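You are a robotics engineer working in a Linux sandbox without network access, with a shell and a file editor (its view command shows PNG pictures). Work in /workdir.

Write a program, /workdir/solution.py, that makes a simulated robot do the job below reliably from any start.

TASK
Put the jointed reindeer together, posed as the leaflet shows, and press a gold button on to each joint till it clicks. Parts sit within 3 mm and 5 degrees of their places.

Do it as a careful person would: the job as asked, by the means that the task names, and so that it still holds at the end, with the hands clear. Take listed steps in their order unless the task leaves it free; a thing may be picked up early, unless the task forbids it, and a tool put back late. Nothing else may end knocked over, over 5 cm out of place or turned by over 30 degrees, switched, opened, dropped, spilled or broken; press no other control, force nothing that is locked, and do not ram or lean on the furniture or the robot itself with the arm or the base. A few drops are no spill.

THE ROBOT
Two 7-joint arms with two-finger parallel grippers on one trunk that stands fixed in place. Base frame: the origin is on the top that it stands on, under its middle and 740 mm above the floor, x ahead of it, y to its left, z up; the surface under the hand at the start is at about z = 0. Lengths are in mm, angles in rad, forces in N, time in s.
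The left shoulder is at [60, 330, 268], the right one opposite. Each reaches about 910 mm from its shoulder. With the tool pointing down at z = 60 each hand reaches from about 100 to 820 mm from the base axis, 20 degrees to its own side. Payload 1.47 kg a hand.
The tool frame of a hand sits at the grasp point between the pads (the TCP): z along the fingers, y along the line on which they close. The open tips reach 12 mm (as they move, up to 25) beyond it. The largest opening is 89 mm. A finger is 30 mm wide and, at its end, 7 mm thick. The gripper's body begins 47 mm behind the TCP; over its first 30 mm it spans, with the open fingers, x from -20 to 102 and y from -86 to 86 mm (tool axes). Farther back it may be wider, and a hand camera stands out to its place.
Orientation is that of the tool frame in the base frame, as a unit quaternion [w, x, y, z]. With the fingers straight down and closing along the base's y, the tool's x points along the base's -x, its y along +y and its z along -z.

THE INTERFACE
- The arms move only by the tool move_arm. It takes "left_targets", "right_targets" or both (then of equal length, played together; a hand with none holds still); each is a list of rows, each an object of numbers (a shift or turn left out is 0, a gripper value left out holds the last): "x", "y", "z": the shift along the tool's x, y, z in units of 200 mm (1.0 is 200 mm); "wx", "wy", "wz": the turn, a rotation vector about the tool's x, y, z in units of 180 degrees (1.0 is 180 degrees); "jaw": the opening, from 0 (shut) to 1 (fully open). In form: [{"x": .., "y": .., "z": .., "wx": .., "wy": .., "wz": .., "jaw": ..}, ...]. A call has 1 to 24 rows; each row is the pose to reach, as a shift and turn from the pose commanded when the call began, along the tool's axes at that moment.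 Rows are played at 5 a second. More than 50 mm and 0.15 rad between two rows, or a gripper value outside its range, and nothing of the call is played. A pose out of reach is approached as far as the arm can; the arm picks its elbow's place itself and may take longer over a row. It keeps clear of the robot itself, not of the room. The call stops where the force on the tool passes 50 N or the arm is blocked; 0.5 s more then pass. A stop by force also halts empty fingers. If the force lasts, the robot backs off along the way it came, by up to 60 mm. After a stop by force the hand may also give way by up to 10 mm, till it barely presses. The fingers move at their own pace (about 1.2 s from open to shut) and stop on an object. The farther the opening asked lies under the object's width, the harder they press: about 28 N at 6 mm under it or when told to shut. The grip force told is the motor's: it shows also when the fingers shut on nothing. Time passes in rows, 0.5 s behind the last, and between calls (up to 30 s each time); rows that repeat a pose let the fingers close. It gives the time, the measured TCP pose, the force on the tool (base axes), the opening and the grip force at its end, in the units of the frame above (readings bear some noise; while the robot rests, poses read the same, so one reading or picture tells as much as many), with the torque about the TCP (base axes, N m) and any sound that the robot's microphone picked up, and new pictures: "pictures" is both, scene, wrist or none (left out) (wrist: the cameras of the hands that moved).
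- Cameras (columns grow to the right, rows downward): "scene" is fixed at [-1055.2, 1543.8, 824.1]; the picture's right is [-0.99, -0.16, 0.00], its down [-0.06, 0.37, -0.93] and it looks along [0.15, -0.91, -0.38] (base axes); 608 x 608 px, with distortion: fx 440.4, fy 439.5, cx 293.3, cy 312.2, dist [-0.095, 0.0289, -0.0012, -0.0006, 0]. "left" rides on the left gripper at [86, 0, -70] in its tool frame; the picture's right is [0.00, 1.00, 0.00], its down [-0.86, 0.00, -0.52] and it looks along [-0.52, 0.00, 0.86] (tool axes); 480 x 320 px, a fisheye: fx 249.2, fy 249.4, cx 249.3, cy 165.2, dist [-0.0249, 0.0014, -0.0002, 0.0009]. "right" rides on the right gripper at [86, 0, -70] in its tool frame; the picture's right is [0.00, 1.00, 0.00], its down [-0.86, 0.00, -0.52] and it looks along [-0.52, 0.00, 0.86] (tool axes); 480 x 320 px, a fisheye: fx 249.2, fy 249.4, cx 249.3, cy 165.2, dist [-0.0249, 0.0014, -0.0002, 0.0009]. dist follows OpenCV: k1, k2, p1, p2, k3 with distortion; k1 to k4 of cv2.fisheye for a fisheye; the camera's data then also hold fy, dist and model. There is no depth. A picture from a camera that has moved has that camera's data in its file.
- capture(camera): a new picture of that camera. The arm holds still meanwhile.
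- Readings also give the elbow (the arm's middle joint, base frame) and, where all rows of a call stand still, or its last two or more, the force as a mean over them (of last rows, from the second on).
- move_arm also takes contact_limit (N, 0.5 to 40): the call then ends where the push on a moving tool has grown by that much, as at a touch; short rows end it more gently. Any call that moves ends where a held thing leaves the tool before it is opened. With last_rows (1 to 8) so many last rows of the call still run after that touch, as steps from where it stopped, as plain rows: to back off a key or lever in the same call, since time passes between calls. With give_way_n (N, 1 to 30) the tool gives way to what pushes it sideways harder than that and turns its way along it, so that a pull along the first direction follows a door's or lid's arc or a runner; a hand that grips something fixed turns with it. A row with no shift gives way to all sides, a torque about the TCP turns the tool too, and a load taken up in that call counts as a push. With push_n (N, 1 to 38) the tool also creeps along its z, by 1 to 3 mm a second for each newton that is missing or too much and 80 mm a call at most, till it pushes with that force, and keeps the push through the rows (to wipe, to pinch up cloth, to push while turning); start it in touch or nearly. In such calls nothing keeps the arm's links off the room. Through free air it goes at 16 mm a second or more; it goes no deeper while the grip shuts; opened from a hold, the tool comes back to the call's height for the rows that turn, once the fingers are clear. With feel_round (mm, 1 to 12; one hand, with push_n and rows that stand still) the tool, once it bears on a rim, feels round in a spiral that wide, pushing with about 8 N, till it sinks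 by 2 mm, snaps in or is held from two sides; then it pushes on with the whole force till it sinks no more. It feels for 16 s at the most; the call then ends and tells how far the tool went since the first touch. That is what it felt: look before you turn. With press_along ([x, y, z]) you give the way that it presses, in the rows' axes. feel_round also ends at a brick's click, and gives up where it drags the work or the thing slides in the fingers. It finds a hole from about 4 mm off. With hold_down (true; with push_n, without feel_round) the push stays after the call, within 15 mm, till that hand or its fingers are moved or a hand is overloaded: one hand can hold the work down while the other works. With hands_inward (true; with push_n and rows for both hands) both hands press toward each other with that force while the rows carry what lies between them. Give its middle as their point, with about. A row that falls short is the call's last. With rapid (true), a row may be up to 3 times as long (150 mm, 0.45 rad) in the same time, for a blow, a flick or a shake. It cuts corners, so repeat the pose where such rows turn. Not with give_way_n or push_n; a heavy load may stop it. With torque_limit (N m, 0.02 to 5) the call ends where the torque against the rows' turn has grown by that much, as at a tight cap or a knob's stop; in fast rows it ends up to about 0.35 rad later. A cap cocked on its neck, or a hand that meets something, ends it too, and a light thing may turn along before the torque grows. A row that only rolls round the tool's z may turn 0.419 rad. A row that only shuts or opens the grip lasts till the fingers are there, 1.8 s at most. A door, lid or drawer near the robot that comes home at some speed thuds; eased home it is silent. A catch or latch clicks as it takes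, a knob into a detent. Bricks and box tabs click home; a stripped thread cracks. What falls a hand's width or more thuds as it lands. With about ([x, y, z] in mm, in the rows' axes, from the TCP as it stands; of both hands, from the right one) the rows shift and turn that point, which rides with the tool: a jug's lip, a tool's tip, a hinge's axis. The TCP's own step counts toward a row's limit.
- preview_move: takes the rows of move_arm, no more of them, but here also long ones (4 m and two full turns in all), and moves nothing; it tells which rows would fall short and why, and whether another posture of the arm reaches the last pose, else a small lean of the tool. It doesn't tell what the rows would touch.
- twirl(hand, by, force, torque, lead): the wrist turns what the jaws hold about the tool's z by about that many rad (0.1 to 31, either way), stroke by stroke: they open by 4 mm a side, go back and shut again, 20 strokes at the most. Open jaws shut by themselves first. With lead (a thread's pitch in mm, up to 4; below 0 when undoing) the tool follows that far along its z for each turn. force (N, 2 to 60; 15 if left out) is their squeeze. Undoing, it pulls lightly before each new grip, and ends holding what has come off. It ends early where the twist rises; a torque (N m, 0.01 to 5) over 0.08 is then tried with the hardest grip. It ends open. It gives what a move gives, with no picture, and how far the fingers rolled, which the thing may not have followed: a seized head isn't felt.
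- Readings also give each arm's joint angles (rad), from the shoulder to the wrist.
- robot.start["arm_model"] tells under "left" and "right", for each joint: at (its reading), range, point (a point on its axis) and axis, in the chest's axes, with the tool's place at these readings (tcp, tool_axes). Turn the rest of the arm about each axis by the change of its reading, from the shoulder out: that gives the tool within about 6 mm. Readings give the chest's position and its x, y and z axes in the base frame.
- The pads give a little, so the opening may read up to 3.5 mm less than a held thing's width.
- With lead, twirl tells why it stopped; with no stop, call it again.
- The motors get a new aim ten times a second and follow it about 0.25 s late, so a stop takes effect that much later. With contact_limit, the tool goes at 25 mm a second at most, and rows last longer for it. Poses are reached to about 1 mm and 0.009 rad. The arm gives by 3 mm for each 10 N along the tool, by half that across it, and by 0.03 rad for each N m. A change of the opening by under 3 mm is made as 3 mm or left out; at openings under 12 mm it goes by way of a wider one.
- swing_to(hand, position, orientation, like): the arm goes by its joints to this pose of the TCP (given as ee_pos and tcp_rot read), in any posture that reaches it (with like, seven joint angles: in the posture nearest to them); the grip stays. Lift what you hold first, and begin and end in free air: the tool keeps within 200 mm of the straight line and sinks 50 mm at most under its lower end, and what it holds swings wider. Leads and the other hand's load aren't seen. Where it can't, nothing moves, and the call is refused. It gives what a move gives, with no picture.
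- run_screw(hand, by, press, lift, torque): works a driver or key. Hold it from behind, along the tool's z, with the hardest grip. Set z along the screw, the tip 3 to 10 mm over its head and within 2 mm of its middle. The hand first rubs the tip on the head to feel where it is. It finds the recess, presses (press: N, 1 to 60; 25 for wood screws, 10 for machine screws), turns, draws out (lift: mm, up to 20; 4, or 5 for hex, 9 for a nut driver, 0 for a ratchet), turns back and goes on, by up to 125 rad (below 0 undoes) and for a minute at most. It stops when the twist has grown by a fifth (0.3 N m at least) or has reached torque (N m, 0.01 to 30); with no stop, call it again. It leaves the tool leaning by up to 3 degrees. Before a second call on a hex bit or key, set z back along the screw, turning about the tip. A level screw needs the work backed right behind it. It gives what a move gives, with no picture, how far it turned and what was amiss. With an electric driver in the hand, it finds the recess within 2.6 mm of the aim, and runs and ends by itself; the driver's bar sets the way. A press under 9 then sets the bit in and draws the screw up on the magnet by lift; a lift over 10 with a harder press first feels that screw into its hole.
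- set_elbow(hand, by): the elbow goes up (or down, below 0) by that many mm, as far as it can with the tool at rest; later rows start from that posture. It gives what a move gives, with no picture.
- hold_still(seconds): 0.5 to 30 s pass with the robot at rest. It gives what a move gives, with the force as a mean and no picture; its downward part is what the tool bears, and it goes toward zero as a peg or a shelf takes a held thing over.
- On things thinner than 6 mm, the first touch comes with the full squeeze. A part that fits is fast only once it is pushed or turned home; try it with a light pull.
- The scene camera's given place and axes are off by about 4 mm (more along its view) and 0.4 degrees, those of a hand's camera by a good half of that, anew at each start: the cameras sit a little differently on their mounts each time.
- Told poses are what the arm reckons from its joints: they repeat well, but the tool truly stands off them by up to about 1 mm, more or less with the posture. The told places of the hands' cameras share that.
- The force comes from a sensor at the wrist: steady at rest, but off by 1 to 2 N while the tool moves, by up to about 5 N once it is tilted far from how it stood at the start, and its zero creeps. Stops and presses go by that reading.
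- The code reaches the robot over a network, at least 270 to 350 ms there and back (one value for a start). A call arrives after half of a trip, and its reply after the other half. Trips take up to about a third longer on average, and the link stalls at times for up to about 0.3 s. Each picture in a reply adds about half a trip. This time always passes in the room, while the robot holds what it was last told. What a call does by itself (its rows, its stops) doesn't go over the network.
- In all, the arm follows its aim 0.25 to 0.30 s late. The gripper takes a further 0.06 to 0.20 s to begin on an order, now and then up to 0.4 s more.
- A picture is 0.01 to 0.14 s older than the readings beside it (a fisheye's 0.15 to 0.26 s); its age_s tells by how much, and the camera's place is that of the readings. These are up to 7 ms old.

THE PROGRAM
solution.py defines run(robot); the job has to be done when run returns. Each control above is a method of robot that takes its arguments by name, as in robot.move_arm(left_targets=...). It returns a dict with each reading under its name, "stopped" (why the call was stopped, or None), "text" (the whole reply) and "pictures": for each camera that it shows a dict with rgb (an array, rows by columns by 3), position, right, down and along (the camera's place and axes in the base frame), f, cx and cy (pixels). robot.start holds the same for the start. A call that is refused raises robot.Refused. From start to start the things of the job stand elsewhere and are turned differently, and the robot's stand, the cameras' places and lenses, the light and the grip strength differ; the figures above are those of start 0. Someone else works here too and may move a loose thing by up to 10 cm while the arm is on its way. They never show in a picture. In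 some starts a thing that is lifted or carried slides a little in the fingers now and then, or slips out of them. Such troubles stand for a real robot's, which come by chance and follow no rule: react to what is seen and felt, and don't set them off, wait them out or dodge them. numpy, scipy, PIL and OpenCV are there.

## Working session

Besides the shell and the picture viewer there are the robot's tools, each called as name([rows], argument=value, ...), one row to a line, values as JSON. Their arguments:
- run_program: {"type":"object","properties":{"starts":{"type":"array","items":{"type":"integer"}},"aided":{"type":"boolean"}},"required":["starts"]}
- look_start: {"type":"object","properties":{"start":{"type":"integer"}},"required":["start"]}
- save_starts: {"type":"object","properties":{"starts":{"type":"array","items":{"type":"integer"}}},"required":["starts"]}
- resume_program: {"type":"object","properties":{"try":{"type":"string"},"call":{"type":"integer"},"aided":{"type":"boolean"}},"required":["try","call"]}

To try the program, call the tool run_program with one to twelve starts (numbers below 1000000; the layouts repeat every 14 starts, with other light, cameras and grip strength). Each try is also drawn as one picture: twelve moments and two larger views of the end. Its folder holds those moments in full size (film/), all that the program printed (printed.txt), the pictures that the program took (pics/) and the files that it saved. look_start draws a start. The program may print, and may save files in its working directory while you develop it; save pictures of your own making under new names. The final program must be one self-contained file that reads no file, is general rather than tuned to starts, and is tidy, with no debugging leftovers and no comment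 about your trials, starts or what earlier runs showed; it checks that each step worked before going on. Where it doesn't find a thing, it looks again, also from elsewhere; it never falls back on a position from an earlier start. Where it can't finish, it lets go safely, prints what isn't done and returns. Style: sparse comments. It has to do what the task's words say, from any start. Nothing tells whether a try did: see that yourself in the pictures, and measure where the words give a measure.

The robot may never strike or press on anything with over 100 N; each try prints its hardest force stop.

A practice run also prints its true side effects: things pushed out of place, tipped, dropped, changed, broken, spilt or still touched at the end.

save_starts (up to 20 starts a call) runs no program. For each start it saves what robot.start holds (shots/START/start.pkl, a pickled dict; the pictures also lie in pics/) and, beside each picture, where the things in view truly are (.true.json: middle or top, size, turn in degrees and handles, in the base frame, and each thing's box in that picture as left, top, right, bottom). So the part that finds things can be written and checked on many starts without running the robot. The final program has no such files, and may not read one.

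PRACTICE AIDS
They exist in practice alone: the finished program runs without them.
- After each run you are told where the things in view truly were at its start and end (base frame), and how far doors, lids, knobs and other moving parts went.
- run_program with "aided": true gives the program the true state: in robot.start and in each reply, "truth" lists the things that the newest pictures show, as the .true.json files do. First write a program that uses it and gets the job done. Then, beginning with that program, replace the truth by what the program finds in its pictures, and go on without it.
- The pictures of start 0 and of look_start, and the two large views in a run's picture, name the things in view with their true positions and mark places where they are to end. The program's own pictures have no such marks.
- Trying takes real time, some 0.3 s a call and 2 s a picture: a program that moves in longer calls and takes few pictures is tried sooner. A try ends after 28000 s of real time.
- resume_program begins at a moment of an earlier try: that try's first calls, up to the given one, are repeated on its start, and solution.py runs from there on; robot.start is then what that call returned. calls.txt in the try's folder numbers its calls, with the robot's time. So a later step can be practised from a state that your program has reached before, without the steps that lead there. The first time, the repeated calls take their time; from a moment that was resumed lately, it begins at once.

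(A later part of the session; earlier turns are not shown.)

View /tmp/m.png

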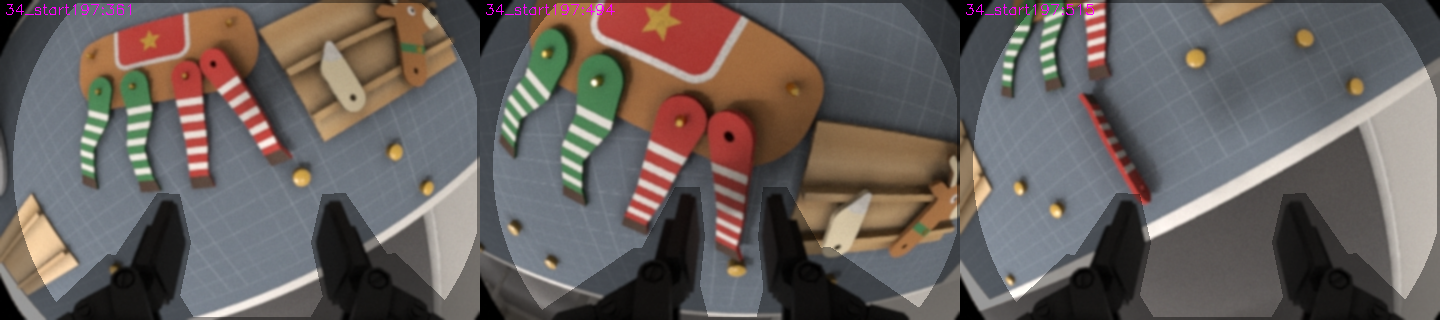

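```bash
cd /workdir/dev; ls; wc -l kin.py shapes.py vis.py arm.py job.py; cat job.py
```

```text
ang.py
arm.py
arm_v31.py
brief.sh
build.py
cam.py
dbg.py
dbg0.py
e10.py
e11.py
e12.py
e13.py
e14.py
e15.py
e16.py
e7.py
e8.py
e9.py
fake.py
final.py
fitshapes.py
job.py
job_v28.py
job_v31.py
job_v33.py
kin.py
kin_v31.py
lay.py
leaf.py
leaf2.py
mont.py
old
ref.py
refine.py
shapes.py
shapes_v31.py
show.py
sim.py
story.sh
sub.py
tdet.py
two.sh
vis.py
vis_v28.py
vis_v31.py
vis_v33.py
  348 kin.py
   66 shapes.py
  392 vis.py
  189 arm.py
  575 job.py
 1570 total
from arm import *
import collections
import contextlib
import functools
import itertools


def seat(joint):
    _, x, y, angle = JOINTS[joint]
    return flat(x, y, THICK, np.radians(angle))


def grip(model, heading, lean=0., bite=0., end=None):
    """The tool's pose in a thing's frame. A leaning tool holds it near the pads' low corner."""
    x, y, along, width = end or GRIPS[model.name]
    R = pointing(np.radians(along) + heading, lean)
    if not lean:
        return frame((x, y, tip_reach(width) - model.height + (2.5 if model.name == 'button' else 0.6)), R)
    level = R[:, 0] * [1, 1, 0] / np.cos(lean)
    corner = np.array([x, y, 0.8 - model.height]) - np.sign(lean) * level * bite
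    return frame(corner - R @ [-15 * np.sign(lean), 0, tip_reach(width)], R)


def laying(held, model):
    """The lean at which a held thing is as near to upright as the hand can bring it, and the tilt that is left."""
    up = held[:3, :3] @ model.up
    lean = wrap(np.arctan2(up[0], -up[2]) - 1) + 1
    return np.clip(lean, *LEANS), abs(lean - np.clip(lean, *LEANS))


def fingertips(tool, width, opening):
    return carry(tool, [(x, s * y, tip_reach(width)) for x in (-15, -7, 0, 7, 15) for s in (-1, 1)
                        for y in np.linspace(width / 2 + 3, opening / 2 + 7, 4)])


class Job:
    def __init__(self, robot):
        self.arms = left, right = [Arm(robot, side) for side in SIDES]
        left.other, right.other = right, left
        self.models = {model.name: model for model in [*map(Plate, DRAWINGS), Button()]}
        self.leads = {name: [] for name in self.models}
        self.trunk = self.models['body']
        self.limbs = [carry(seat(k), self.models[joint[0]].area) for k, joint in enumerate(JOINTS)]
        self.figure = np.vstack([self.trunk.area] + self.limbs)
        self.table = self.body = None
        self.fitted, self.buttoned, self.tried, self.failures = set(), set(), [], collections.Counter()
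        self.rng = np.random.default_rng(0)

    # Looking

    def survey(self):
        """Parks both arms high, and finds the mat and first leads to the things."""
        def lookout(arm, y, heading):
            side = np.sign(arm.chain.shoulder[1])
            arm.enter(arm.plans([(8 * abs(off), [frame((295, side * y, 320), pointing(side * heading + off, 0.15))])
                                 for off in (0, -0.4, 0.4, -0.9, 0.9)], OPEN), OPEN)
            return arm.look()

        for arm in self.arms:
            arm.move(raised(arm.aim, max(310 - arm.aim[2, 3], 0)))
        views = [lookout(arm, 320, -0.6) for arm in self.arms]
        for arm in self.arms:
            arm.home, arm.parked = arm.q, True
        for y, heading in ((90, 0.5), (300, -1.5), (150, -0.8)):
            views += [lookout(arm, y, heading) for arm in self.arms]
            found = [one for view in views for one in detect([self.trunk], [view], (-100, -900), (500, 900), 3)]
            score, self.body, _ = max(found, key=lambda one: one[0], default=(0, None, None))
            if score > 0.6:
                break
        else:
            raise Trouble('the body is nowhere to be seen')
        self.table = Table(views, self.body, np.array([arm.chain.shoulder[:2] for arm in self.arms] + [(0, 0)]))
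        for arm in self.arms:
            arm.room, arm.floor = self.table.room, TRAVEL_FLOOR
        for name in self.models:
            found = [one for view in views for one in self.loose(name, [view], 0.5, close=False)]
            for _, pose, model in sorted(found, key=lambda one: one[0]):
                self.lead(name, carry(pose, model.middle))
            LOG('## leads', name, [p[:2].round() for p in self.leads[name][::-1]])

    def lead(self, name, place, there=True):
        self.leads[name] = [other for other in self.leads[name] if norm(other[:2] - place[:2]) > 20] + [place] * there

    def choose(self, options, *widths):
        """The arm and the opening that are best for any of their options, with the plans."""
        best, chosen = np.inf, None
        for width, arm in itertools.product(widths, sorted(self.arms, key=lambda arm: arm.parked)):
            change = 2. * (arm.parked and not arm.other.parked) + 12 * (width != widths[0])
            plans = arm.plans(options(arm, width), width, limit=best - change)
            if plans and plans[0][0] + change < best:
                best, chosen = plans[0][0] + change, (arm, plans, width)
        if not chosen:
            raise OutOfReach('out of reach')
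        return chosen

    def outlooks(self, place, distance, leans, sight=GAZE):
        """Options from which a hand camera has a free view of the place."""
        columns = np.vstack([balls_of(MAST_SHAPE)] + [arm.chain.foot for arm in self.arms])
        options = []
        for heading, lean, shift in itertools.product(HEADINGS, leans, (0, 70)):
            R = pointing(heading, lean)
            eye = place + self.table.outward(place) * shift - R @ sight * distance
            if gaps(np.linspace(place, eye, 12)[1:], np.zeros(11), columns[:, :3], columns[:, 3]).min() > 15:
                options.append((5 * abs(leans[0] - lean) + shift / 18 + self.rng.random(), [frame(eye - R @ LENS, R)]))
        return options

    def look_at(self, place, distance, leans=(0.3, 0.55, 0.05, -0.15)):
        options = self.outlooks(np.r_[place[:2], 8.], distance, leans)
        arm, *way = self.choose(lambda arm, _: [(cost + 6 * (not arm.calibrated), at) for cost, at in options], WIDE)
        arm.enter(*way)
        view = arm.look()
        self.table.note(view)
        return view

    def loose(self, name, views, least, close=True, box=None):
        """(score, pose, model) of the things of a kind in the pictures that are not part of the figure."""
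        models = [self.models[name]] + [Button(1), Button(2)] * (name == 'button' and close)
        joints = self.buttoned if name == 'button' else self.fitted
        taken = [carry(self.body @ seat(k), models[0].middle) for k in joints]
        (low, high), out = box or self.table.mat, []
        for score, pose, model in detect(models, views, low - 50, high + 50, 14 if name == 'button' and not box else 8):
            place = carry(pose, model.middle)
            if name in ('button', 'tail'):  # plain shapes, which the edges of a rest can mimic
                score -= 0.15 * (norm(views[0].tints(place + 19 * circle(16))[0]) > 0.3).mean()
            if score > least and all(norm(place[:2] - other[:2]) > 10 for other in taken):
                out.append((score, pose, model))
            LOG('   seen', model.name, round(score, 2), PR(pose), model.up)
        return sorted(out, key=lambda one: -one[0])

    def find(self, name):
        """A loose thing's pose and model, and a picture of it. Where the leads give out, the mat is searched."""
        leads, visited, least = self.leads, [], max(0.63 - 0.04 * self.setbacks(), 0.45)
        spots = lattice(self.table.low + 50, self.table.high, 0., 152.).reshape(-1, 3)
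        spots = sorted(spots, key=lambda spot: -norm(spot - (leads[name] or [self.body[:3, 3]])[-1]))
        while leads[name] or spots:
            place = (leads[name] or spots).pop()
            visited.append(place[:2])
            with contextlib.suppress(OutOfReach):
                view = self.look_at(place, 280. if name == 'body' else 190.)
                for score, pose, model in self.loose(name, [view], least - 0.1 * (name == 'button')):
                    middle = carry(pose, model.middle)
                    if norm(middle[:2] - place[:2]) < 40:
                        self.lead(name, middle, False)
                        if name == 'button' and score < 0.85:
                            score, pose, model = self.second_look(middle, view)
                        LOG('## found', name, round(score, 2), PR(pose), model and model.up)
                        if score > least:
                            return pose, model, view
                    elif score > least and norm(middle[:2] - visited).min() > 30:
                        self.lead(name, middle)
        raise Missing('no loose %s is to be seen' % name)

    def second_look(self, place, earlier):
        """Tells from a slanting view whether there is a button at a place, and which way up."""
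        views = [self.look_at(place, 140., (-0.15, 0.05, 0.3)), earlier]
        found = self.loose('button', views, 0., box=(place[:2], place[:2]))
        return next((one for one in found if norm(one[1][:2, 3] - place[:2]) < 10), (0., np.eye(4), None))

    def track_body(self, view):
        pose, share = relocate(self.models['body'], view, self.body)
        LOG('## body', PR(pose), round(share, 2))
        if share < 0.5:
            raise Trouble('the body is not where it was')
        self.body = pose

    def track_held(self, arm, view):
        """Measures how the thing sits in the fingers, and hides it in the picture."""
        model, guess = arm.thing, view.tool @ arm.held
        if model.name == 'button':
            pose, share = relocate(model, view, guess, (2, 2, 0.01, 1e-4, 1e-4, 1e-4))
        else:
            pose, share = relocate(model, view, guess)
            sigma, spans = (HELD, (3, 2)) if share > 0.85 else (FREE, (10, 8, 6, 4, 3, 2))
            pose, share = locate(model, [view], pose, sigma, spans)
        LOG('## held', PR(inv(guess) @ pose), round(share, 2))
        if share < 0.4 or (model.name == 'button' and norm((pose - guess)[:3, 3]) > 1.7):
            raise Trouble('the %s has slid in the fingers' % model.name)
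        arm.held = inv(view.tool) @ pose
        view.hide(carry(pose, model.corners * [1, 1, 1.2]))

    def measure(self, joint, view):
        """By how much a part is turned from its pose in the leaflet; None unless it sits on its peg."""
        home = self.body @ seat(joint)
        model = self.models[JOINTS[joint][0]].less(np.zeros((1, 3)))
        sag = (0.6 if joint in self.buttoned else 1.2) / norm(model.middle)
        droop = nudge([0, 0, 0, *np.cross(UP, model.middle) * sag / norm(model.middle)])
        best = (0.55, None)
        for angle in (0, 0.12, -0.12, 0.25, -0.25, 0.4, -0.4):
            guess = home @ flat(0, 0, 0, angle) @ droop
            pose, share = locate(model, [view], guess, (0.5, 0.5, 0.2, sag, sag, 0.1), (10, 7, 5, 3, 2))
            off = inv(home) @ pose
            if share > best[0] and norm(off[:3, 3]) < 2:
                best = share, yaw_of(off)
            LOG('## measure', joint, PR(off), round(share, 2))
            if best[0] > 0.75:
                break
        return best[1]

    def calibrate(self, arm):
        """Finds how the camera sits on its mount, from pictures of the body taken from several sides."""
        model, views = self.models['body'], []
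        options = self.outlooks(self.body[:3, 3], 150., (0.,), SIGHT)
        for _ in range(3):
            spread = [(cost + sum(14 * max(poses[0][:3, 0] @ v.tool[:3, 0] + 0.4, 0) ** 2 for v in views), poses)
                      for cost, poses in options]
            arm.enter(arm.plans(spread, WIDE), WIDE)
            views.append(arm.look())
        sights = [(v, model, lambda x, v=v: inv(v.pose @ nudge(x[:6])) @ self.body @ nudge(x[6:])) for v in views]
        x, share = adjust(sights, MOUNTED + (3, 3, 0.01, 1e-3, 1e-3, 0.05), (16, 12, 9, 6, 4, 2.5, 2))
        LOG('## cal', arm.side, x[:3], x[3:6] * 1000, share, [round(yaw_of(v.tool), 1) for v in views])
        if share < 0.88 - 0.04 * len(self.fitted):
            raise Trouble('the pictures of the body do not agree')
        arm.fix, arm.calibrated, self.body = arm.fix @ nudge(x[:6]), True, self.body @ flat(*x[6:8], 0, x[11])

    # Handling

    def grips(self, model, pose, opening):
        """(penalty, tool's pose in the thing's frame, whether it can be fitted so) of the ways to take a thing."""
        width = GRIPS[model.name][3]
        if model.name == 'button':
            headings = (0, np.pi) if model.up[0] else (np.arange(40) + self.rng.random()) * np.pi / 20
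            found = [(cost, grip(model, heading, lean, bite), not lean and pose[2, 3] < model.height + 2)
                     for cost, lean, bite in BUTTON_GRIPS for heading in headings]
            if model.up[2] < 1:
                found = [(cost / 2 + 30 * max(laying(inv(hold), model)[1] - 0.5, 0), hold, False)
                         for cost, hold, _ in found if cost]
        else:
            found = [(0, grip(model, heading), True) for heading in (0, np.pi)]
            found += [(cost + 2 * k, grip(model, heading, lean * np.cos(heading), bite, end), False)
                      for cost, lean, bite in END_GRIPS for k, end in enumerate(ENDS[model.name])
                      for heading in (0, np.pi)]
            found = [way for way in found if not model.covers(fingertips(way[1], width + 3, opening)).any()]
        tips = np.array([fingertips(pose @ hold, width, opening) for _, hold, _ in found])
        built = carry(self.body, np.vstack([self.trunk.area] + [self.limbs[k] for k in self.fitted]))
        crowd = np.maximum((5 - self.table.leeway(tips, carry(pose, model.area))) * (pose[2, 3] < model.height + 8),
                           (5 - self.table.distances(built)[self.table.cells(tips)]) * (tips[..., 2] < 9)).clip(0)
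        span = np.hstack([tips, [fingertips(pose @ hold, 0, width - 14) for _, hold, _ in found]])
        on_peg = np.any([(norm(span[..., :2] - (self.body @ seat(k))[:2, 3]) < 6 + more) & (span[..., 2] < 16 + more)
                         for k in range(6) for more in [4 * (k in self.buttoned)]], (0, 2))
        on_foot = ((self.table.off_columns(tips).min(-1) < 66) & (tips[..., 2] < 11)).any(1)
        extra = (4 * crowd.max(1) + (4 if model.name == 'button' else 14) * crowd.mean(1) + 50 * on_peg
                 + sum(16 * (norm(tips[:, ::4] - tried[::4]).max(1) < 8) for tried in self.tried))
        return [(cost + more + self.rng.random(), hold, direct)
                for (cost, hold, direct), more, barred in zip(found, extra, on_foot) if not barred]

    def placings(self, model, joint, held):
        """Options that bring a thing, held as given, on to its joint."""
        home = self.body @ seat(joint)
        places = [home]
        if model.name == 'button':
            places = [flat(*home[:3, 3] + UP * model.height, heading) for heading in HEADINGS]
        inward = self.body[:3, 3] - home[:3, 3]
        goals = [place @ inv(held) for place in places]
        return [(6 * max(0.6 - goal[:3, 0] @ inward / norm(inward), 0), [raised(goal, 14), goal]) for goal in goals]
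< truncated lines 308-328 >
..., opening = self.choose(lambda arm, opening: [
                (cost + onward(arm, hold, direct), [backed(pose @ hold, 22), pose @ hold])
                for cost, hold, direct in grips[opening]], *grips)
            self.tried.append(fingertips(plans[0][2][-1], width, opening))
            _, hold, direct = grips[opening][arm.enter(plans, opening)]
            square = self.pick(arm, model, pose, view, hold)
            self.tried.pop()
            if square and onward(arm, hold, direct) < DETOUR:
                self.track_held(arm, arm.look())
                return arm
            self.set_down(arm)
        raise Trouble('the %s cannot be brought to its place' % name)

    def pick(self, arm, model, pose, earlier, hold):
        """Takes a thing up. Returns whether it sits squarely in the fingers."""
        view, width = arm.look(), GRIPS[model.name][3]
        now, share = relocate(model, view, pose)
        LOG('## pick', model.name, PR(inv(pose) @ now), round(share, 2), PR(hold))
        if view.calibrated and earlier.calibrated and (share < 0.7 or norm(carry(now - pose, model.middle)) > 2.5):
            now, share = locate_aslant(model, [earlier, view], pose)
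            LOG('## pick free', PR(now), round(share, 2))
        if share < 0.65 or likeness(model, view, now) < 0.35 or carry(now, model.middle)[2] < model.height - 3.5:
            raise Trouble('the %s is not where it was' % model.name)
        goal, square = now @ hold, now[2, 2] > 0.995
        tips, roll = carry(goal, UP * tip_reach(width)), np.arcsin(goal[2, 1])
        if not square:  # level fingers reach down past its low edge
            goal = about(tips, np.cross(now[:3, 2], UP)) @ goal
            goal = raised(goal, -min(width / 2 * abs(roll) + 3, fingertips(goal, width, width)[:, 2].min() - 0.6))
        self.clasp(arm, self.within_reach(arm, goal), width, model.spare + 3 * (not square), abs(roll) > 0.15)
        if arm.width < 0.6 * width:  # squeezed up on edge
            now = about(tips, goal[:3, 0] * (roll - np.sign(roll) * np.pi / 2)) @ now
        arm.thing, arm.held = model, inv(arm.pose) @ now
        if square:
            arm.held[1, 3] = inv(hold)[1, 3]
        self.lead(model.name, carry(pose, model.middle), False)
        self.table.taken &= (self.table.distances(carry(now, model.area)) > 8) | (now[2, 3] > model.height + 2)
        arm.move(backed(arm.aim, 22), step=10)
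        arm.trail.pop()
        arm.retreat()
        return square

    def within_reach(self, arm, goal):
        """Next to a column the robot holds its hand off; a slightly shallower grip may still do."""
        if self.table.off_columns(goal[:3, 3]).min() > 140:
            return goal
        for less in (0, 1.2, 2.4):
            shy = frame(self.table.outward(goal[:3, 3]) * less) @ goal
            if arm.reaches(backed(shy, 12), shy):
                return shy
        raise Trouble('the hand cannot get there this way')

    def clasp(self, arm, goal, width, short=2., on_edge=False):
        """Shuts the fingers at the goal, or as far short of it as is allowed where something is in their way."""
        arm.move(backed(goal, 12))
        left = arm.lower(goal, 3.)
        if left > short:
            raise Trouble('the fingers met something')
        arm.move(raised(arm.aim, -left if left < 2 else 0.6))
        arm.move(width=0., hold=1)
        if not (2 if on_edge else 0.68 * width) < arm.width < 1.32 * width:
            arm.move(width=max(arm.width, width) + 8)
            raise Trouble('the fingers missed')

    def set_down(self, arm):
        """Lays what the arm holds on a free spot from which it is easy to take."""
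        model, table = arm.thing, self.table
        size = max(norm(model.points - model.middle).max(), 24.)
        spots = table.grid[::8, ::8].reshape(-1, 3)
        figure = carry(self.body, self.figure)
        free = np.min([table.leeway(spots, figure), table.distances(figure)[table.cells(spots)],
                       inset(table.mat, spots) - 15], 0) - size
        reach = table.off_columns(spots)
        worker = reach[:, [other.calibrated for other in self.arms] + [False]].min(1)
        cost = (norm(spots - arm.pose[:3, 3]) / 60 + np.maximum(15 - free, 0) + np.maximum(worker - 420, 0) / 10
                + np.maximum([200, 200, 170] - reach, 0).sum(1) / 10)
        roll = 0.35 * (arm.held[1, :3] @ model.up) ** 3
        tool = frame(R=pointing(0, laying(arm.held, model)[0] * (abs(roll) < 0.15)) @ turn(0, -roll))
        low = np.vstack([carry(tool @ arm.held, model.corners), fingertips(tool, arm.width, arm.width + 7)])
        tool = flat(*-carry(tool @ arm.held, model.middle)[:2], 0.3 - low[:, 2].min()) @ tool
        options = []
        for _ in range(3):
            spot = spots[cost.argmin()]
            goals = [flat(*spot[:2], 0, heading) @ tool for heading in HEADINGS]
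            options += [(cost.min(), [raised(goal, 22), goal]) for goal in goals]
            cost[norm(spots - spot) < 60] = np.inf
        goal = options[arm.enter(arm.plans(options, arm.width + 8))][1][1]
        arm.lower(goal, 3.)
        self.release(arm)

    def release(self, arm):
        self.lead(arm.thing.name, carry(arm.pose @ arm.held, arm.thing.middle))
        arm.thing = None
        arm.move(width=arm.width + 7)
        arm.move(raised(arm.aim, 22), step=8, hold=1)
        arm.trail = arm.trail[:1]

    # The steps

    def make_room(self):
        """Slides the body, by one of its pegs, to where its limbs and the hands have room."""
        table, model = self.table, self.models['body']
        holds = [seat(k) @ grip(self.models[joint[0]], 0) for k, joint in enumerate(JOINTS)]
        outline = np.vstack([self.figure] + [fingertips(hold, 22, 30) for hold in holds])
        outline = np.unique((outline / 8).round() * (8, 8, 0), axis=0)
        work = np.array([T[:3, 3] for T in holds + [seat(k) for k in range(6)]])
        moves = np.mgrid[-160:161:8, -120:121:8, -4:5].reshape(3, -1).T * [1, 1, 0.12]

        def moved(points, share=1.):
            turned = points @ back(turn(2, moves[:, 2] * share) @ self.body[:3, :3])
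            return turned + (self.body[:3, 3] + moves * [share, share, 0])[:, None]

        own, shape, reach = carry(self.body, model.area), moved(outline), table.off_columns(moved(work)).min(1)
        free = np.min([table.leeway(shape, own), inset(table.mat, shape) + 10,
                       table.off_columns(shape).min(-1) - 63], (0, 2))
        swept = np.hstack([moved(model.points[model.rim][::9], share) for share in (0.25, 0.5, 0.75)])
        cramp = np.maximum(11 - free, 0) ** 2 / 4 + (np.maximum([165, 165, 159] - reach, 0) ** 2).sum(1) / 90
        cost = (cramp + np.maximum(5 - table.leeway(swept, own).min(1), 0) * 4 + norm(moves[:, :2]) / 30
                + 4 * np.abs(moves[:, 2]) + 2.5 * moves.any(1))
        dx, dy, angle = moves[cost.argmin()]
        LOG('## room', dx, dy, angle, cost.min(), free[cost.argmin()], reach[cost.argmin()], 'stay', cost[~moves.any(1)])
        if not (dx or dy or angle):
            return False
        target = flat(dx, dy, 0) @ self.body @ flat(0, 0, 0, angle)
        holds = [frame((x, y, tip_reach(PEG) + 2), pointing(heading)) for _, x, y, _ in JOINTS for heading in HEADINGS]
        options = [(norm(hold[:2, 3]) / 20, [raised(self.body @ hold, 22), self.body @ hold, target @ hold])
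                   for hold in holds]
        arm, *way = self.choose(lambda arm, _: options * arm.calibrated, PEG + SPARE)
        hold = holds[arm.enter(*way)]
        self.track_body(arm.look())
        self.clasp(arm, self.body @ hold, PEG)
        arm.trail = []
        arm.move(raised(target @ hold, 0.5), step=6)
        self.body, table.taken = target, table.taken & (table.distances(own) > 8)
        arm.move(width=PEG + 10)
        arm.move(raised(arm.aim, 22), step=10)
        arm.trail = [arm.entry(arm.aim, arm.width)]
        return True

    def fit(self, joint):
        """Sets a part on its peg."""
        name = JOINTS[joint][0]
        arm = self.fetch(name, joint)
        arm.enter(arm.plans(self.placings(arm.thing, joint, arm.held), arm.width + 8))
        self.thread(arm, lambda: self.body @ seat(joint), 9.)
        self.release(arm)
        view = arm.look()
        self.track_body(view)
        if self.measure(joint, view) is None:
            raise Trouble('the %s is not on its peg' % name)
        self.leads[name].pop()
        self.note_fitted(self.fitted | {joint})

    def note_fitted(self, joints):
        self.fitted = joints
        self.models['body'] = self.trunk.less(np.vstack([self.limbs[k] for k in joints])) if joints else self.trunk

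    def thread(self, arm, home, depth):
        """Lowers the held thing's hole over a peg that stands out by depth, feeling for it if need be."""
        for dx, dy in PROBES:
            view = arm.look()
            self.track_held(arm, view)
            self.track_body(view)
            goal = home() @ inv(arm.held) @ flat(dx, dy, 0)
            above = raised(goal, depth + 2.5)
            arm.move(above, hold=1)
            miss = flat(*(above - arm.pose)[:2, 3] * 0.7, 0)
            arm.move(miss @ raised(above, -1.5))
            if arm.move(miss @ raised(goal, depth * 0.6), step=0.22, orbit=0.8, contact_limit=4.):
                arm.lower(miss @ raised(goal, 0.3), 1.5)
            left = (arm.pose - goal)[2, 3]
            LOG('## thread', dx, dy, round(left, 1), (arm.pose - goal)[:2, 3])
            if left < depth * 0.64:
                return goal
            arm.move(raised(arm.aim, 4), hold=1)
        raise Trouble('the %s does not go on to its peg' % arm.thing.name)

    def button(self, joint):
        """Presses a button on to a joint till it clicks."""
        arm = self.fetch('button', joint)
        options = self.placings(arm.thing, joint, arm.held)
        goal = options[arm.enter(arm.plans(options, arm.width + 8))][1][1]
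        place = inv(self.body) @ goal @ arm.held
        arm.clicked = False
        self.thread(arm, lambda: self.body @ place, 5.)
        for push in (3.5, 1.5, 1.5, 1.5):
            arm.move(raised(arm.aim, -push), step=1.2)
            LOG('## push', (arm.pose - goal)[:3, 3], arm.force, arm.clicked)
            if arm.clicked or arm.force[2] > 9.5 + 2 * self.setbacks():
                break
        arm.move(raised(arm.aim, (arm.pose - arm.aim)[2, 3] + 0.5))
        if not arm.clicked:
            raise Trouble('the button did not click')
        self.buttoned.add(joint)
        self.release(arm)
        self.leads['button'].pop()

    def straighten(self, joint, angle):
        """Turns a part about its peg."""
        model = self.models[JOINTS[joint][0]]
        width = GRIPS[model.name][3]
        holds = [raised(grip(model, heading), -1. if 'leg' in model.name else 0.) for heading in (0, np.pi)]

        def poses(hold):
            home = self.body @ seat(joint)
            return [raised(home @ flat(0, 0, 0, angle) @ hold, 22), home @ flat(0, 0, 0, angle) @ hold, home @ hold]

        arm, *way = self.choose(lambda arm, _: [(0, poses(hold)) for hold in holds] * arm.calibrated, width + 9)
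        hold = holds[arm.enter(*way)]
        self.track_body(arm.look())
        _, start, end = poses(hold)
        self.clasp(arm, start, width)
        arm.move(end, step=2)
        arm.move(width=width + 7)
        arm.move(raised(arm.aim, 22), step=8)

    def review(self):
        """Looks at the figure, and puts right whatever has shifted."""
        for count in range(10):
            self.lead('body', self.body[:3, 3])
            self.body, _, view = self.find('body')
            self.track_body(view)
            angles = {joint: self.measure(joint, view) for joint in self.fitted}
            self.note_fitted({joint for joint, angle in angles.items() if angle is not None} | self.buttoned)
            crooked = [(joint, angle) for joint, angle in angles.items()
                       if angle and abs(angle) > np.radians(3.2 if joint in self.buttoned else 2.2)]
            reach = self.table.off_columns(self.body[:3, 3])[:2]
            for arm, distance in zip(self.arms, reach):
                if not arm.calibrated and distance <= max(reach.min(), 520):
                    self.calibrate(arm)
            if crooked:
                self.straighten(*crooked[0])
            elif self.fitted or count > 2 or not self.make_room():
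                return
        raise Trouble('the figure does not stay as it is posed')

    def recover(self):
        """Empties the hands and takes them back into free air."""
        for arm in self.arms:
            if arm.parked:
                continue
            if arm.thing:
                arm.move(hold=2, contact_limit=20.)
                if arm.width < 2:
                    self.lead(arm.thing.name, arm.pose[:3, 3])
                    arm.thing = None
            if arm.pose[2, 3] < 55:
                arm.move(raised(arm.aim, 20), step=8)
            arm.trail = [arm.entry(arm.aim, arm.width)]
            if arm.thing:
                self.set_down(arm)

    def let_go(self):
        """Lays down on the spot whatever is still held."""
        for arm in self.arms:
            if arm.thing:
                arm.lower(raised(arm.aim, -carry(arm.aim @ arm.held, arm.thing.corners)[:, 2].min()), 4.)
                self.release(arm)

    def work(self):
        if self.table is None:
            self.survey()
        self.review()
        for joint in range(6):
            if joint not in self.fitted:
                self.fit(joint)
        for joint in BUTTON_ORDER:
            if joint not in self.buttoned:
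                self.review()
                if len(self.fitted) < 6:
                    raise Trouble('a part has come off')
                self.button(joint)
        self.review()

    def setbacks(self):
        return self.failures[len(self.undone())]

    def undone(self):
        return ([JOINTS[k][0] for k in range(6) if k not in self.fitted]
                + ['button on the ' + JOINTS[k][0] for k in range(6) if k not in self.buttoned])


def run(robot):
    LOG(WATCH(robot))
    job, done = Job(robot), False
    LOG(RESUME(job))
    while not done and job.setbacks() < 10:
        try:
            if job.failures:
                job.recover()
            job.work()
            done = True
        except (Trouble, robot.Refused) as trouble:
            print('Trying again:', trouble)
            LOG('## TROUBLE', trouble)
            job.failures[len(job.undone())] += 3 if isinstance(trouble, Missing) else 1
    for step in [job.recover, job.let_go] * (not done) + [arm.park for arm in job.arms]:
        try:
            step()
        except (Trouble, robot.Refused) as trouble:
            print('While clearing the hands:', trouble)
    print('The reindeer is finished.' if done else 'Not done: ' + ', '.join(job.undone() or ['the pose']))
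```

```bash
cd /workdir/dev; sed -n 238,275p job.py; cat arm.py; cat shapes.py | cut -c1-200
```

```text
        on_peg = np.any([(norm(span[..., :2] - (self.body @ seat(k))[:2, 3]) < 6 + more) & (span[..., 2] < 16 + more)
                         for k in range(6) for more in [4 * (k in self.buttoned)]], (0, 2))
        on_foot = ((self.table.off_columns(tips).min(-1) < 66) & (tips[..., 2] < 11)).any(1)
        extra = (4 * crowd.max(1) + (4 if model.name == 'button' else 14) * crowd.mean(1) + 50 * on_peg
                 + sum(16 * (norm(tips[:, ::4] - tried[::4]).max(1) < 8) for tried in self.tried))
        return [(cost + more + self.rng.random(), hold, direct)
                for (cost, hold, direct), more, barred in zip(found, extra, on_foot) if not barred]

    def placings(self, model, joint, held):
        """Options that bring a thing, held as given, on to its joint."""
        home = self.body @ seat(joint)
        places = [home]
        if model.name == 'button':
            places = [flat(*home[:3, 3] + UP * model.height, heading) for heading in HEADINGS]
        inward = self.body[:3, 3] - home[:3, 3]
        goals = [place @ inv(held) for place in places]
        return [(6 * max(0.6 - goal[:3, 0] @ inward / norm(inward), 0), [raised(goal, 14), goal]) for goal in goals]

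    def fetch(self, name, joint):
        """Takes up a thing for a joint. One that can only be taken awkwardly is first set down in the open."""
        width = GRIPS[name][3]

        @functools.cache
        def later(arm, heading):
            options = self.placings(model, joint, inv(grip(model, heading)))
            plans = arm.plans(options * arm.calibrated, width + 8, moving=False)
            return min(plans[0][0], DETOUR) if plans else DETOUR

        def onward(arm, hold, direct):
            turned = name != 'button' and hold[:3, 0] @ grip(model, 0)[:3, 0] < 0
            return later(arm, np.pi * turned) if direct else DETOUR

        for _ in range(6):
            pose, model, view = self.find(name)
            self.leads[name].insert(0 if self.setbacks() % 3 == 2 else len(self.leads[name]), carry(pose, model.middle))
            openings = [width + SPARE] + [OPEN] * int(self.table.off_columns(pose[:3, 3]).min() < 140)
            grips = {opening: self.grips(model, pose, opening) for opening in openings}
            arm, plans, opening = self.choose(lambda arm, opening: [
from vis import *
import re


class Trouble(Exception):
    """A step did not work."""


class OutOfReach(Trouble):
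    """There is no way to a place."""


class Missing(Trouble):
    """A search of the whole mat found nothing."""


def row(way):
    return dict(zip(('x', 'y', 'z', 'wx', 'wy', 'wz'), (way / np.repeat([200, np.pi], 3)).tolist()))


class Arm:
    """One arm: its readings, straight moves, planned swings and pictures."""

    def __init__(self, robot, side):
        self.robot, self.side, self.chain = robot, side, Chain(robot.start, side)
        self.other = self.home = self.thing = self.held = None
        self.parked = self.calibrated = self.clicked = False
        self.floor, self.fix, self.trail, self.barred, self.passed = 280., np.eye(4), [], [], []
        self.rng = np.random.default_rng(0)
        self.read(robot.start)
        self.aim = self.pose
        balls = self.balls()
        self.room = Room((np.minimum(balls[:, :2].min(0) - 80, -NEAR), np.maximum(balls[:, :2].max(0) + 80, NEAR[1])))

    def read(self, reply):
        turned = Rotation.from_quat(np.roll(reply[self.side + '_tcp_rot'], -1))
        self.pose = frame(reply[self.side + '_ee_pos'], turned.as_matrix())
        self.q, self.width = np.array(reply[self.side + '_joint angles']), reply[self.side + '_grip_width']
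        self.force = np.array(reply[self.side + '_ft_force'])
        self.clicked |= bool(re.search('heard:.*(snap|click)', reply.get('text') or ''))

    def balls(self, q=None):
        c, r, _ = self.chain.balls(self.q if q is None else q, hand_balls(self.width))
        return np.vstack([np.c_[c, r], self.chain.foot])

    def loaded(self, width):
        """The hand's shape with what it holds."""
        load = carry(self.held, self.thing.points[::24] - UP * self.thing.height) if self.thing else np.zeros((0, 3))
        return np.vstack([hand_balls(width), np.c_[load, [0] * len(load)]])

    def space(self, hand=None, other=None):
        hand = self.loaded(self.width) if hand is None else hand
        fixed = self.other.balls(other)
        fixed[:, 3] += 20 * (fixed[:, 2] > 200)
        return Space(self.chain, hand, np.vstack([fixed, balls_of(MAST_SHAPE)]), self.room)

    def way_to(self, goal):
        way = inv(self.aim) @ goal
        return np.r_[way[:3, 3], spin_of(way)]

    def reaches(self, *poses):
        reply = self.robot.preview_move(**{self.side + '_targets': [row(self.way_to(pose)) for pose in poses]})
        LOG('preview', poses[-1][:3, 3], reply['text'][:200])
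        return 'short by' not in reply['text']

    def move(self, goal=None, width=None, step=30., hold=0, orbit=0., **options):
        """Goes straight to the goal, or circles about that line. Returns whether it got there."""
        goal = self.aim if goal is None else goal
        while True:
            start, way = self.aim, self.way_to(goal)
            count = int(max(norm(way[:3]) / step, norm(way[3:]) / 0.12)) + 1
            shares = np.r_[np.arange(1, count + 1) / count, [1] * hold][:24]
            jaw = {} if width is None else {'jaw': min(width / OPEN, 1.)}
            sway = np.c_[circle(5), np.zeros((5, 3))] * orbit
            rows = [row(s * way + sway[k % 5] * min(5 - 5 * s, 1)) | jaw for k, s in enumerate(shares)]
            reply = self.robot.move_arm(**{self.side + '_targets': rows}, **options)
            self.read(reply)
            self.aim = start @ nudge(way * shares[-1])
            LOG(self.side, 'move', self.aim[:3, 3].round(1), 'err', (self.pose - self.aim)[:3, 3].round(1), 'f', self.force, 'w', self.width, 'clr', int(self.space().clearance(self.q)), EXTRA(reply))
            if "on the row's line" in reply['text']:
                gone = (inv(start) @ self.pose)[:3, 3] @ way[:3] / max(way[:3] @ way[:3], 1e-6)
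                self.aim = start @ nudge(way * gone)
            elif reply['stopped'] or 'short by' in reply['text'] or norm((self.pose - self.aim)[:3, 3]) > 12:
                self.aim = self.pose
                if 'contact_limit' not in options:
                    raise Trouble(reply['stopped'] or 'the arm fell short')
            if reply['stopped'] or shares[-1] == 1:
                return not reply['stopped']

    def swing(self, goal, gap, border):
        """Goes to a posture. What the hand holds stays over the mat, so that it cannot fall to the floor."""
        wanted = gap, self.floor, border if self.thing else -np.inf
        path = self.space().route(self.q, goal, self.rng, wanted, self.passed[:-30:-1])
        if not path:
            LOG('NOROUTE', gap, border if self.thing else '-', self.q, goal)
            return False
        self.passed += path
        ahead = [q for a, b in zip(path, path[1:]) for q in np.linspace(a, b, int(np.abs(b - a)[:6].max()) + 2)[1:]]
        while ahead:
            q = ahead.pop(0)
            p, R = self.chain.pose(q)
            try:
                reply = self.robot.swing_to(hand=self.side, position=p.tolist(), like=q.tolist(),
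                                            orientation=np.roll(Rotation.from_matrix(R).as_quat(), 1).tolist())
            except self.robot.Refused:
                LOG('REFUSED', self.side, gap, self.q, q, self.width)
                if np.abs(q - self.q).max() < 0.25:
                    self.barred.append(p)
                    return False
                ahead[:0] = (self.q + q) / 2, q
                continue
            self.read(reply)
            LOG(self.side, 'swing', p.round(), q, 'dq', np.abs(self.q - q).max().round(2), 'clr', int(self.space().clearance(self.q)), EXTRA(reply))
            self.aim = self.pose if reply['stopped'] else frame(p, R)
            if reply['stopped']:
                raise Trouble(reply['stopped'])
            if np.abs(q - self.q).max() > 0.35:
                return False
        return True

    def entry(self, pose, width):
        """A pose in free air from which the tool can go straight to the given one."""
        hand = np.vstack([self.loaded(width), WRIST])
        centres = carry(pose, hand[:, :3])
        shifts = (np.arange(0, 160, 10)[:, None, None] * circle(16)).reshape(-1, 3)
        columns = np.array([self.chain.shoulder[:2], self.other.chain.shoulder[:2], (0, 0)])
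        lack = -gaps((centres + shifts[:, None])[..., :2], hand[:, 3], columns, np.array([135, 115, 125])).min((1, 2))
        overhang = (25 - inset(self.room.mat, pose[:3, 3] + shifts)) * (pose[2, 3] < 70)
        shift = shifts[(norm(shifts) + 4 * np.maximum(lack, 0) + 3 * np.maximum(overhang, 0)).argmin()]
        return raised(frame(shift) @ pose, max(self.floor + 10 - (centres[:, 2] - hand[:, 3]).min(), 0))

    def plans(self, options, width, moving=True, limit=np.inf):
        """(cost, option, poses, posture), best first, for options that are (penalty, poses to run through)."""
        space, found = self.space(hand_balls(width), self.other.home), []
        for index in np.argsort([penalty for penalty, _ in options], kind='stable'):
            penalty, poses = options[index]
            if penalty + 2 >= min([plan[0] for plan in found] + [limit]):
                break
            poses = [self.entry(poses[0], width), *poses]
            penalty += 3 * sum(norm(place - poses[0][:3, 3]) < 50 for place in self.barred)
            found += [(cost + penalty, index, poses, q) for cost, q in space.choices(poses, self.q if moving else None)]
        return sorted(found, key=lambda plan: plan[0])

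    def travel(self, postures):
        """Swings to the first of the postures that it finds a way to. Returns which one that is."""
        self.retreat()
        self.parked = False
        for more, border in ((14, 45), (0, 45), (0, 20), (-6, 0), (-6, -np.inf)):
            for index, q in enumerate(postures):
                if self.swing(q, TRAVEL_GAP + more, border):
                    return index
        raise OutOfReach('no way there for the %s arm' % self.side)

    def enter(self, plans, width=None):
        """Brings the tool to the first pose of the best option that it can get to. Returns which one that is."""
        self.other.park()
        self.retreat()
        if width and width < self.width - 3:
            self.move(width=width)
        LOG('plans', [(round(p[0], 1), int(p[1])) for p in plans[:4]])
        _, index, poses, _ = plans[self.travel([plan[3] for plan in plans[:4]])]
        self.trail = poses[:1]
        self.move(poses[1], width, hold=1 + int(abs((width or self.width) - self.width) / 14))
        self.trail = poses[:2]
        return index

    def park(self):
        if self.home is not None and not self.parked:
            self.travel([self.home])
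            self.parked = True

    def lower(self, goal, step=2.):
        """Goes down to the goal unless it touches something first. Returns the height that is left."""
        self.move(goal, step=step, contact_limit=3.)
        return self.pose[2, 3] - goal[2, 3]

    def retreat(self):
        while self.trail:
            pose = self.trail.pop()
            if norm((pose - self.aim)[:3, 3]) > 3:
                self.move(pose)

    def look(self):
        picture = self.robot.capture(camera=self.side)['pictures'][self.side]
        view = View(picture, self.pose[:3, 3], self.fix, self.calibrated)
        view.hide_fingers(view.tool, self.width)
        view.hide_balls(np.vstack([self.space().fixed, self.chain.foot, self.balls()[:len(self.chain.link)]]))
        LOG(KEEP(view))
        return view
import numpy as np
# Each part as (outline, paint): coloured patches, each the hull of circles (x, y, radius).
HOLE = ('hole', [(0, 0, 2.7)])
STRIPES = [('white', [(-20, y, 2.64), (20, y, 2.64)]) for y in (-20.6, -33.6, -46.6, -59.6, -72.7)]
DRAWINGS = {
    'body': (
        [('brown', [(-64.8, 17.6, 16.2), (-49, 1.7, 33.8), (-49.1, 19.8, 15.9), (2.4, -0.1, 34.1), (30, 20, 16.4),
                    (60.9, 17.6, 17.8), (46.7, 1.6, 34.9), (-59.9, 2.5, 23), (57.7, 4, 23.8)])],
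        [('white', [(-28.5, 10.2, 12.1), (16.6, 10, 11.8), (16.5, 40, 12), (-28.4, 40, 12)]),
         ('red', [(-28.8, 10, 8.1), (16.4, 10, 8.4), (16.5, 40, 8.4), (-28.5, 40, 8.4)]),
         ('gold', [(-6.1, 29.6, 0), (-12.5, 10, 0), (-1.5, 17.1, 0)]),
         ('gold', [(-16.2, 22.1, 0), (4.3, 22.1, 0), (-6.1, 13.7, 0)]),
         ('gold', [(-5.7, 29.2, 0), (0.5, 9.8, 0), (-11.1, 17.5, 0)])]),
    'head': (
        [('cream', [(18.5, 60, 3.1), (12.7, 74.9, 3.1)]), ('cream', [(12.4, 74.5, 3.6), (16.3, 91.6, 3.1)]),
         ('cream', [(13.2, 73.9, 3.1), (0.3, 81.9, 3)]), ('cream', [(31, 60, 3.1), (35.8, 74.5, 3.1)]),
         ('cream', [(36.3, 74.6, 3.2), (33.3, 91.4, 3.1)]), ('cream', [(35.2, 72.8, 3.1), (47.2, 81.7, 3)]),
         ('brown', [(0, 0, 14), (20.9, 43.3, 14)]), ('brown', [(24.1, 43.8, 18), (51.9, 36.7, 10.1)]),
         ('brown', [(13.2, 52.5, 5), (0.3, 57.7, 5.5), (-6.9, 58.9, 2)]), ('black', [(59.2, 40.7, 4.9)])],
        [('cream', [(51, 34.7, 10.9)]), ('black', [(59.2, 40.7, 4.9)]), ('white', [(30.2, 48.8, 4.2)]),
         ('black', [(31.4, 48.8, 2)]), ('green', [(-8.1, 26, 4), (25.1, 10.2, 4)]), ('gold', [(15, 14.8, 3.5)]), HOLE]),
    'tail': (
        [('cream', [(0, 0.15, 11.1), (-2, 26.1, 10.7), (4.4, 43.3, 3.4)])],
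        [('white', [(3.9, 44.3, 13.5)]), HOLE]),
    'hind leg': (
        [('green', [(-0.1, 0.1, 13), (2.7, -21.8, 11.2)]), ('green', [(2.8, -21.8, 11.1), (-7.3, -51.8, 8.1)]),
         ('green', [(-7.4, -51, 8.1), (-3.9, -80, 7.7)]),
         ('dark', [(-11.5, -81.2, 0), (5.3, -81.4, 0), (8.8, -92.3, 0), (-11.7, -92.3, 0)])],
        [*STRIPES, HOLE]),
    'foreleg': (
        [('red', [(0, 0.2, 11.9), (1.4, -47.7, 8.5)]), ('red', [(1.9, -46.8, 8.7), (-0.4, -80.9, 7.8)]),
         ('dark', [(-8.6, -81.3, 0), (8, -81.5, 0), (11.8, -92.4, 0), (-8.7, -92.3, 0)])],
        [*STRIPES, HOLE]),
}
COLOURS = dict(brown=(184, 118, 66), red=(190, 62, 55), green=(82, 130, 78), white=(230, 218, 205),
               gold=(205, 155, 60), cream=(240, 210, 168), dark=(80, 58, 48), black=(55, 52, 52), hole=(50, 35, 25),
               brass=(170, 125, 65), mat=(108, 113, 119))
THICK, REST, CELL = 4., 12., 2.
MAT_SIZE = np.array([420., 860.])
NEAR = np.array([250., 480.])

# How far a pose may be from its guess: along and about x, y and z.
LEVEL = (3, 3, 0.01, 1e-4, 1e-4, 0.08)
HELD = (3, 3, 0.5, 0.02, 0.02, 0.05)
FREE = (3, 3, 3, 0.08, 0.08, 0.08)
MOUNTED = (1.5, 1.5, 4, 0.005, 0.005, 0.005)

# Part, and its peg and angle in the body's frame, in the leaflet's order.
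JOINTS = [('hind leg', -57.0, -15.1, -22.4), ('hind leg', -22.1, -18.3, -0.4), ('foreleg', 23.75, -18.45, 0.),
          ('foreleg', 58.65, -16.35, 23.7), ('tail', -64.9, 19.75, 49.3), ('head', 60.8, 19.25, -9.9)]
# Where each thing is held: x, y, the pads' direction and the width between them.
GRIPS = {'hind leg': (-2.3, -37., 77.3, 21.5), 'foreleg': (1., -40., 91.5, 20.3), 'tail': (-1.3, 19., 94.4, 21.5),
         'head': (8., 16.6, 64.2, 28.), 'button': (0., 0., 0., 14.)}
# The same for the ends of the parts, with the direction pointing outward.
ENDS = {'hind leg': [(0., 0., 97., 26.), (-1.4, -90.5, -90., 20.5)],
        'foreleg': [(0., 0., 91.5, 24.), (1.5, -90.5, -90., 20.5)],
        'tail': [(0., 0., -85.6, 22.2), (-2., 25., 94.4, 21.4)],
        'head': [(0., 0., -115.8, 28.), (12., 24.8, 64.2, 28.)]}
# Penalty, lean, and how far the pads' low corner reaches past the point that is held.
END_GRIPS = [(8, 0.01, 7), (20, -0.3, 2), (26, -0.6, 1)]
BUTTON_GRIPS = [(0, 0., 0), (16, 0.01, 7), (20, -0.25, 8), (20, 0.3, 8), (22, -0.42, 8), (27, -0.6, 5), (24, 0.6, 5),
                (26, 0.85, 3), (28, 1.05, 2)]
LEANS = (-0.6, 1.1)
BUTTON_ORDER = (4, 5, 0, 1, 2, 3)
PEG, SPARE, WIDE, DETOUR = 5., 13., 70., 25.
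PROBES = [(0, 0)] * 3 + [(r * x, r * y) for r in (0.8, 1.6) for x, y in ((1, 0), (-1, 0), (0, 1), (0, -1))]
```

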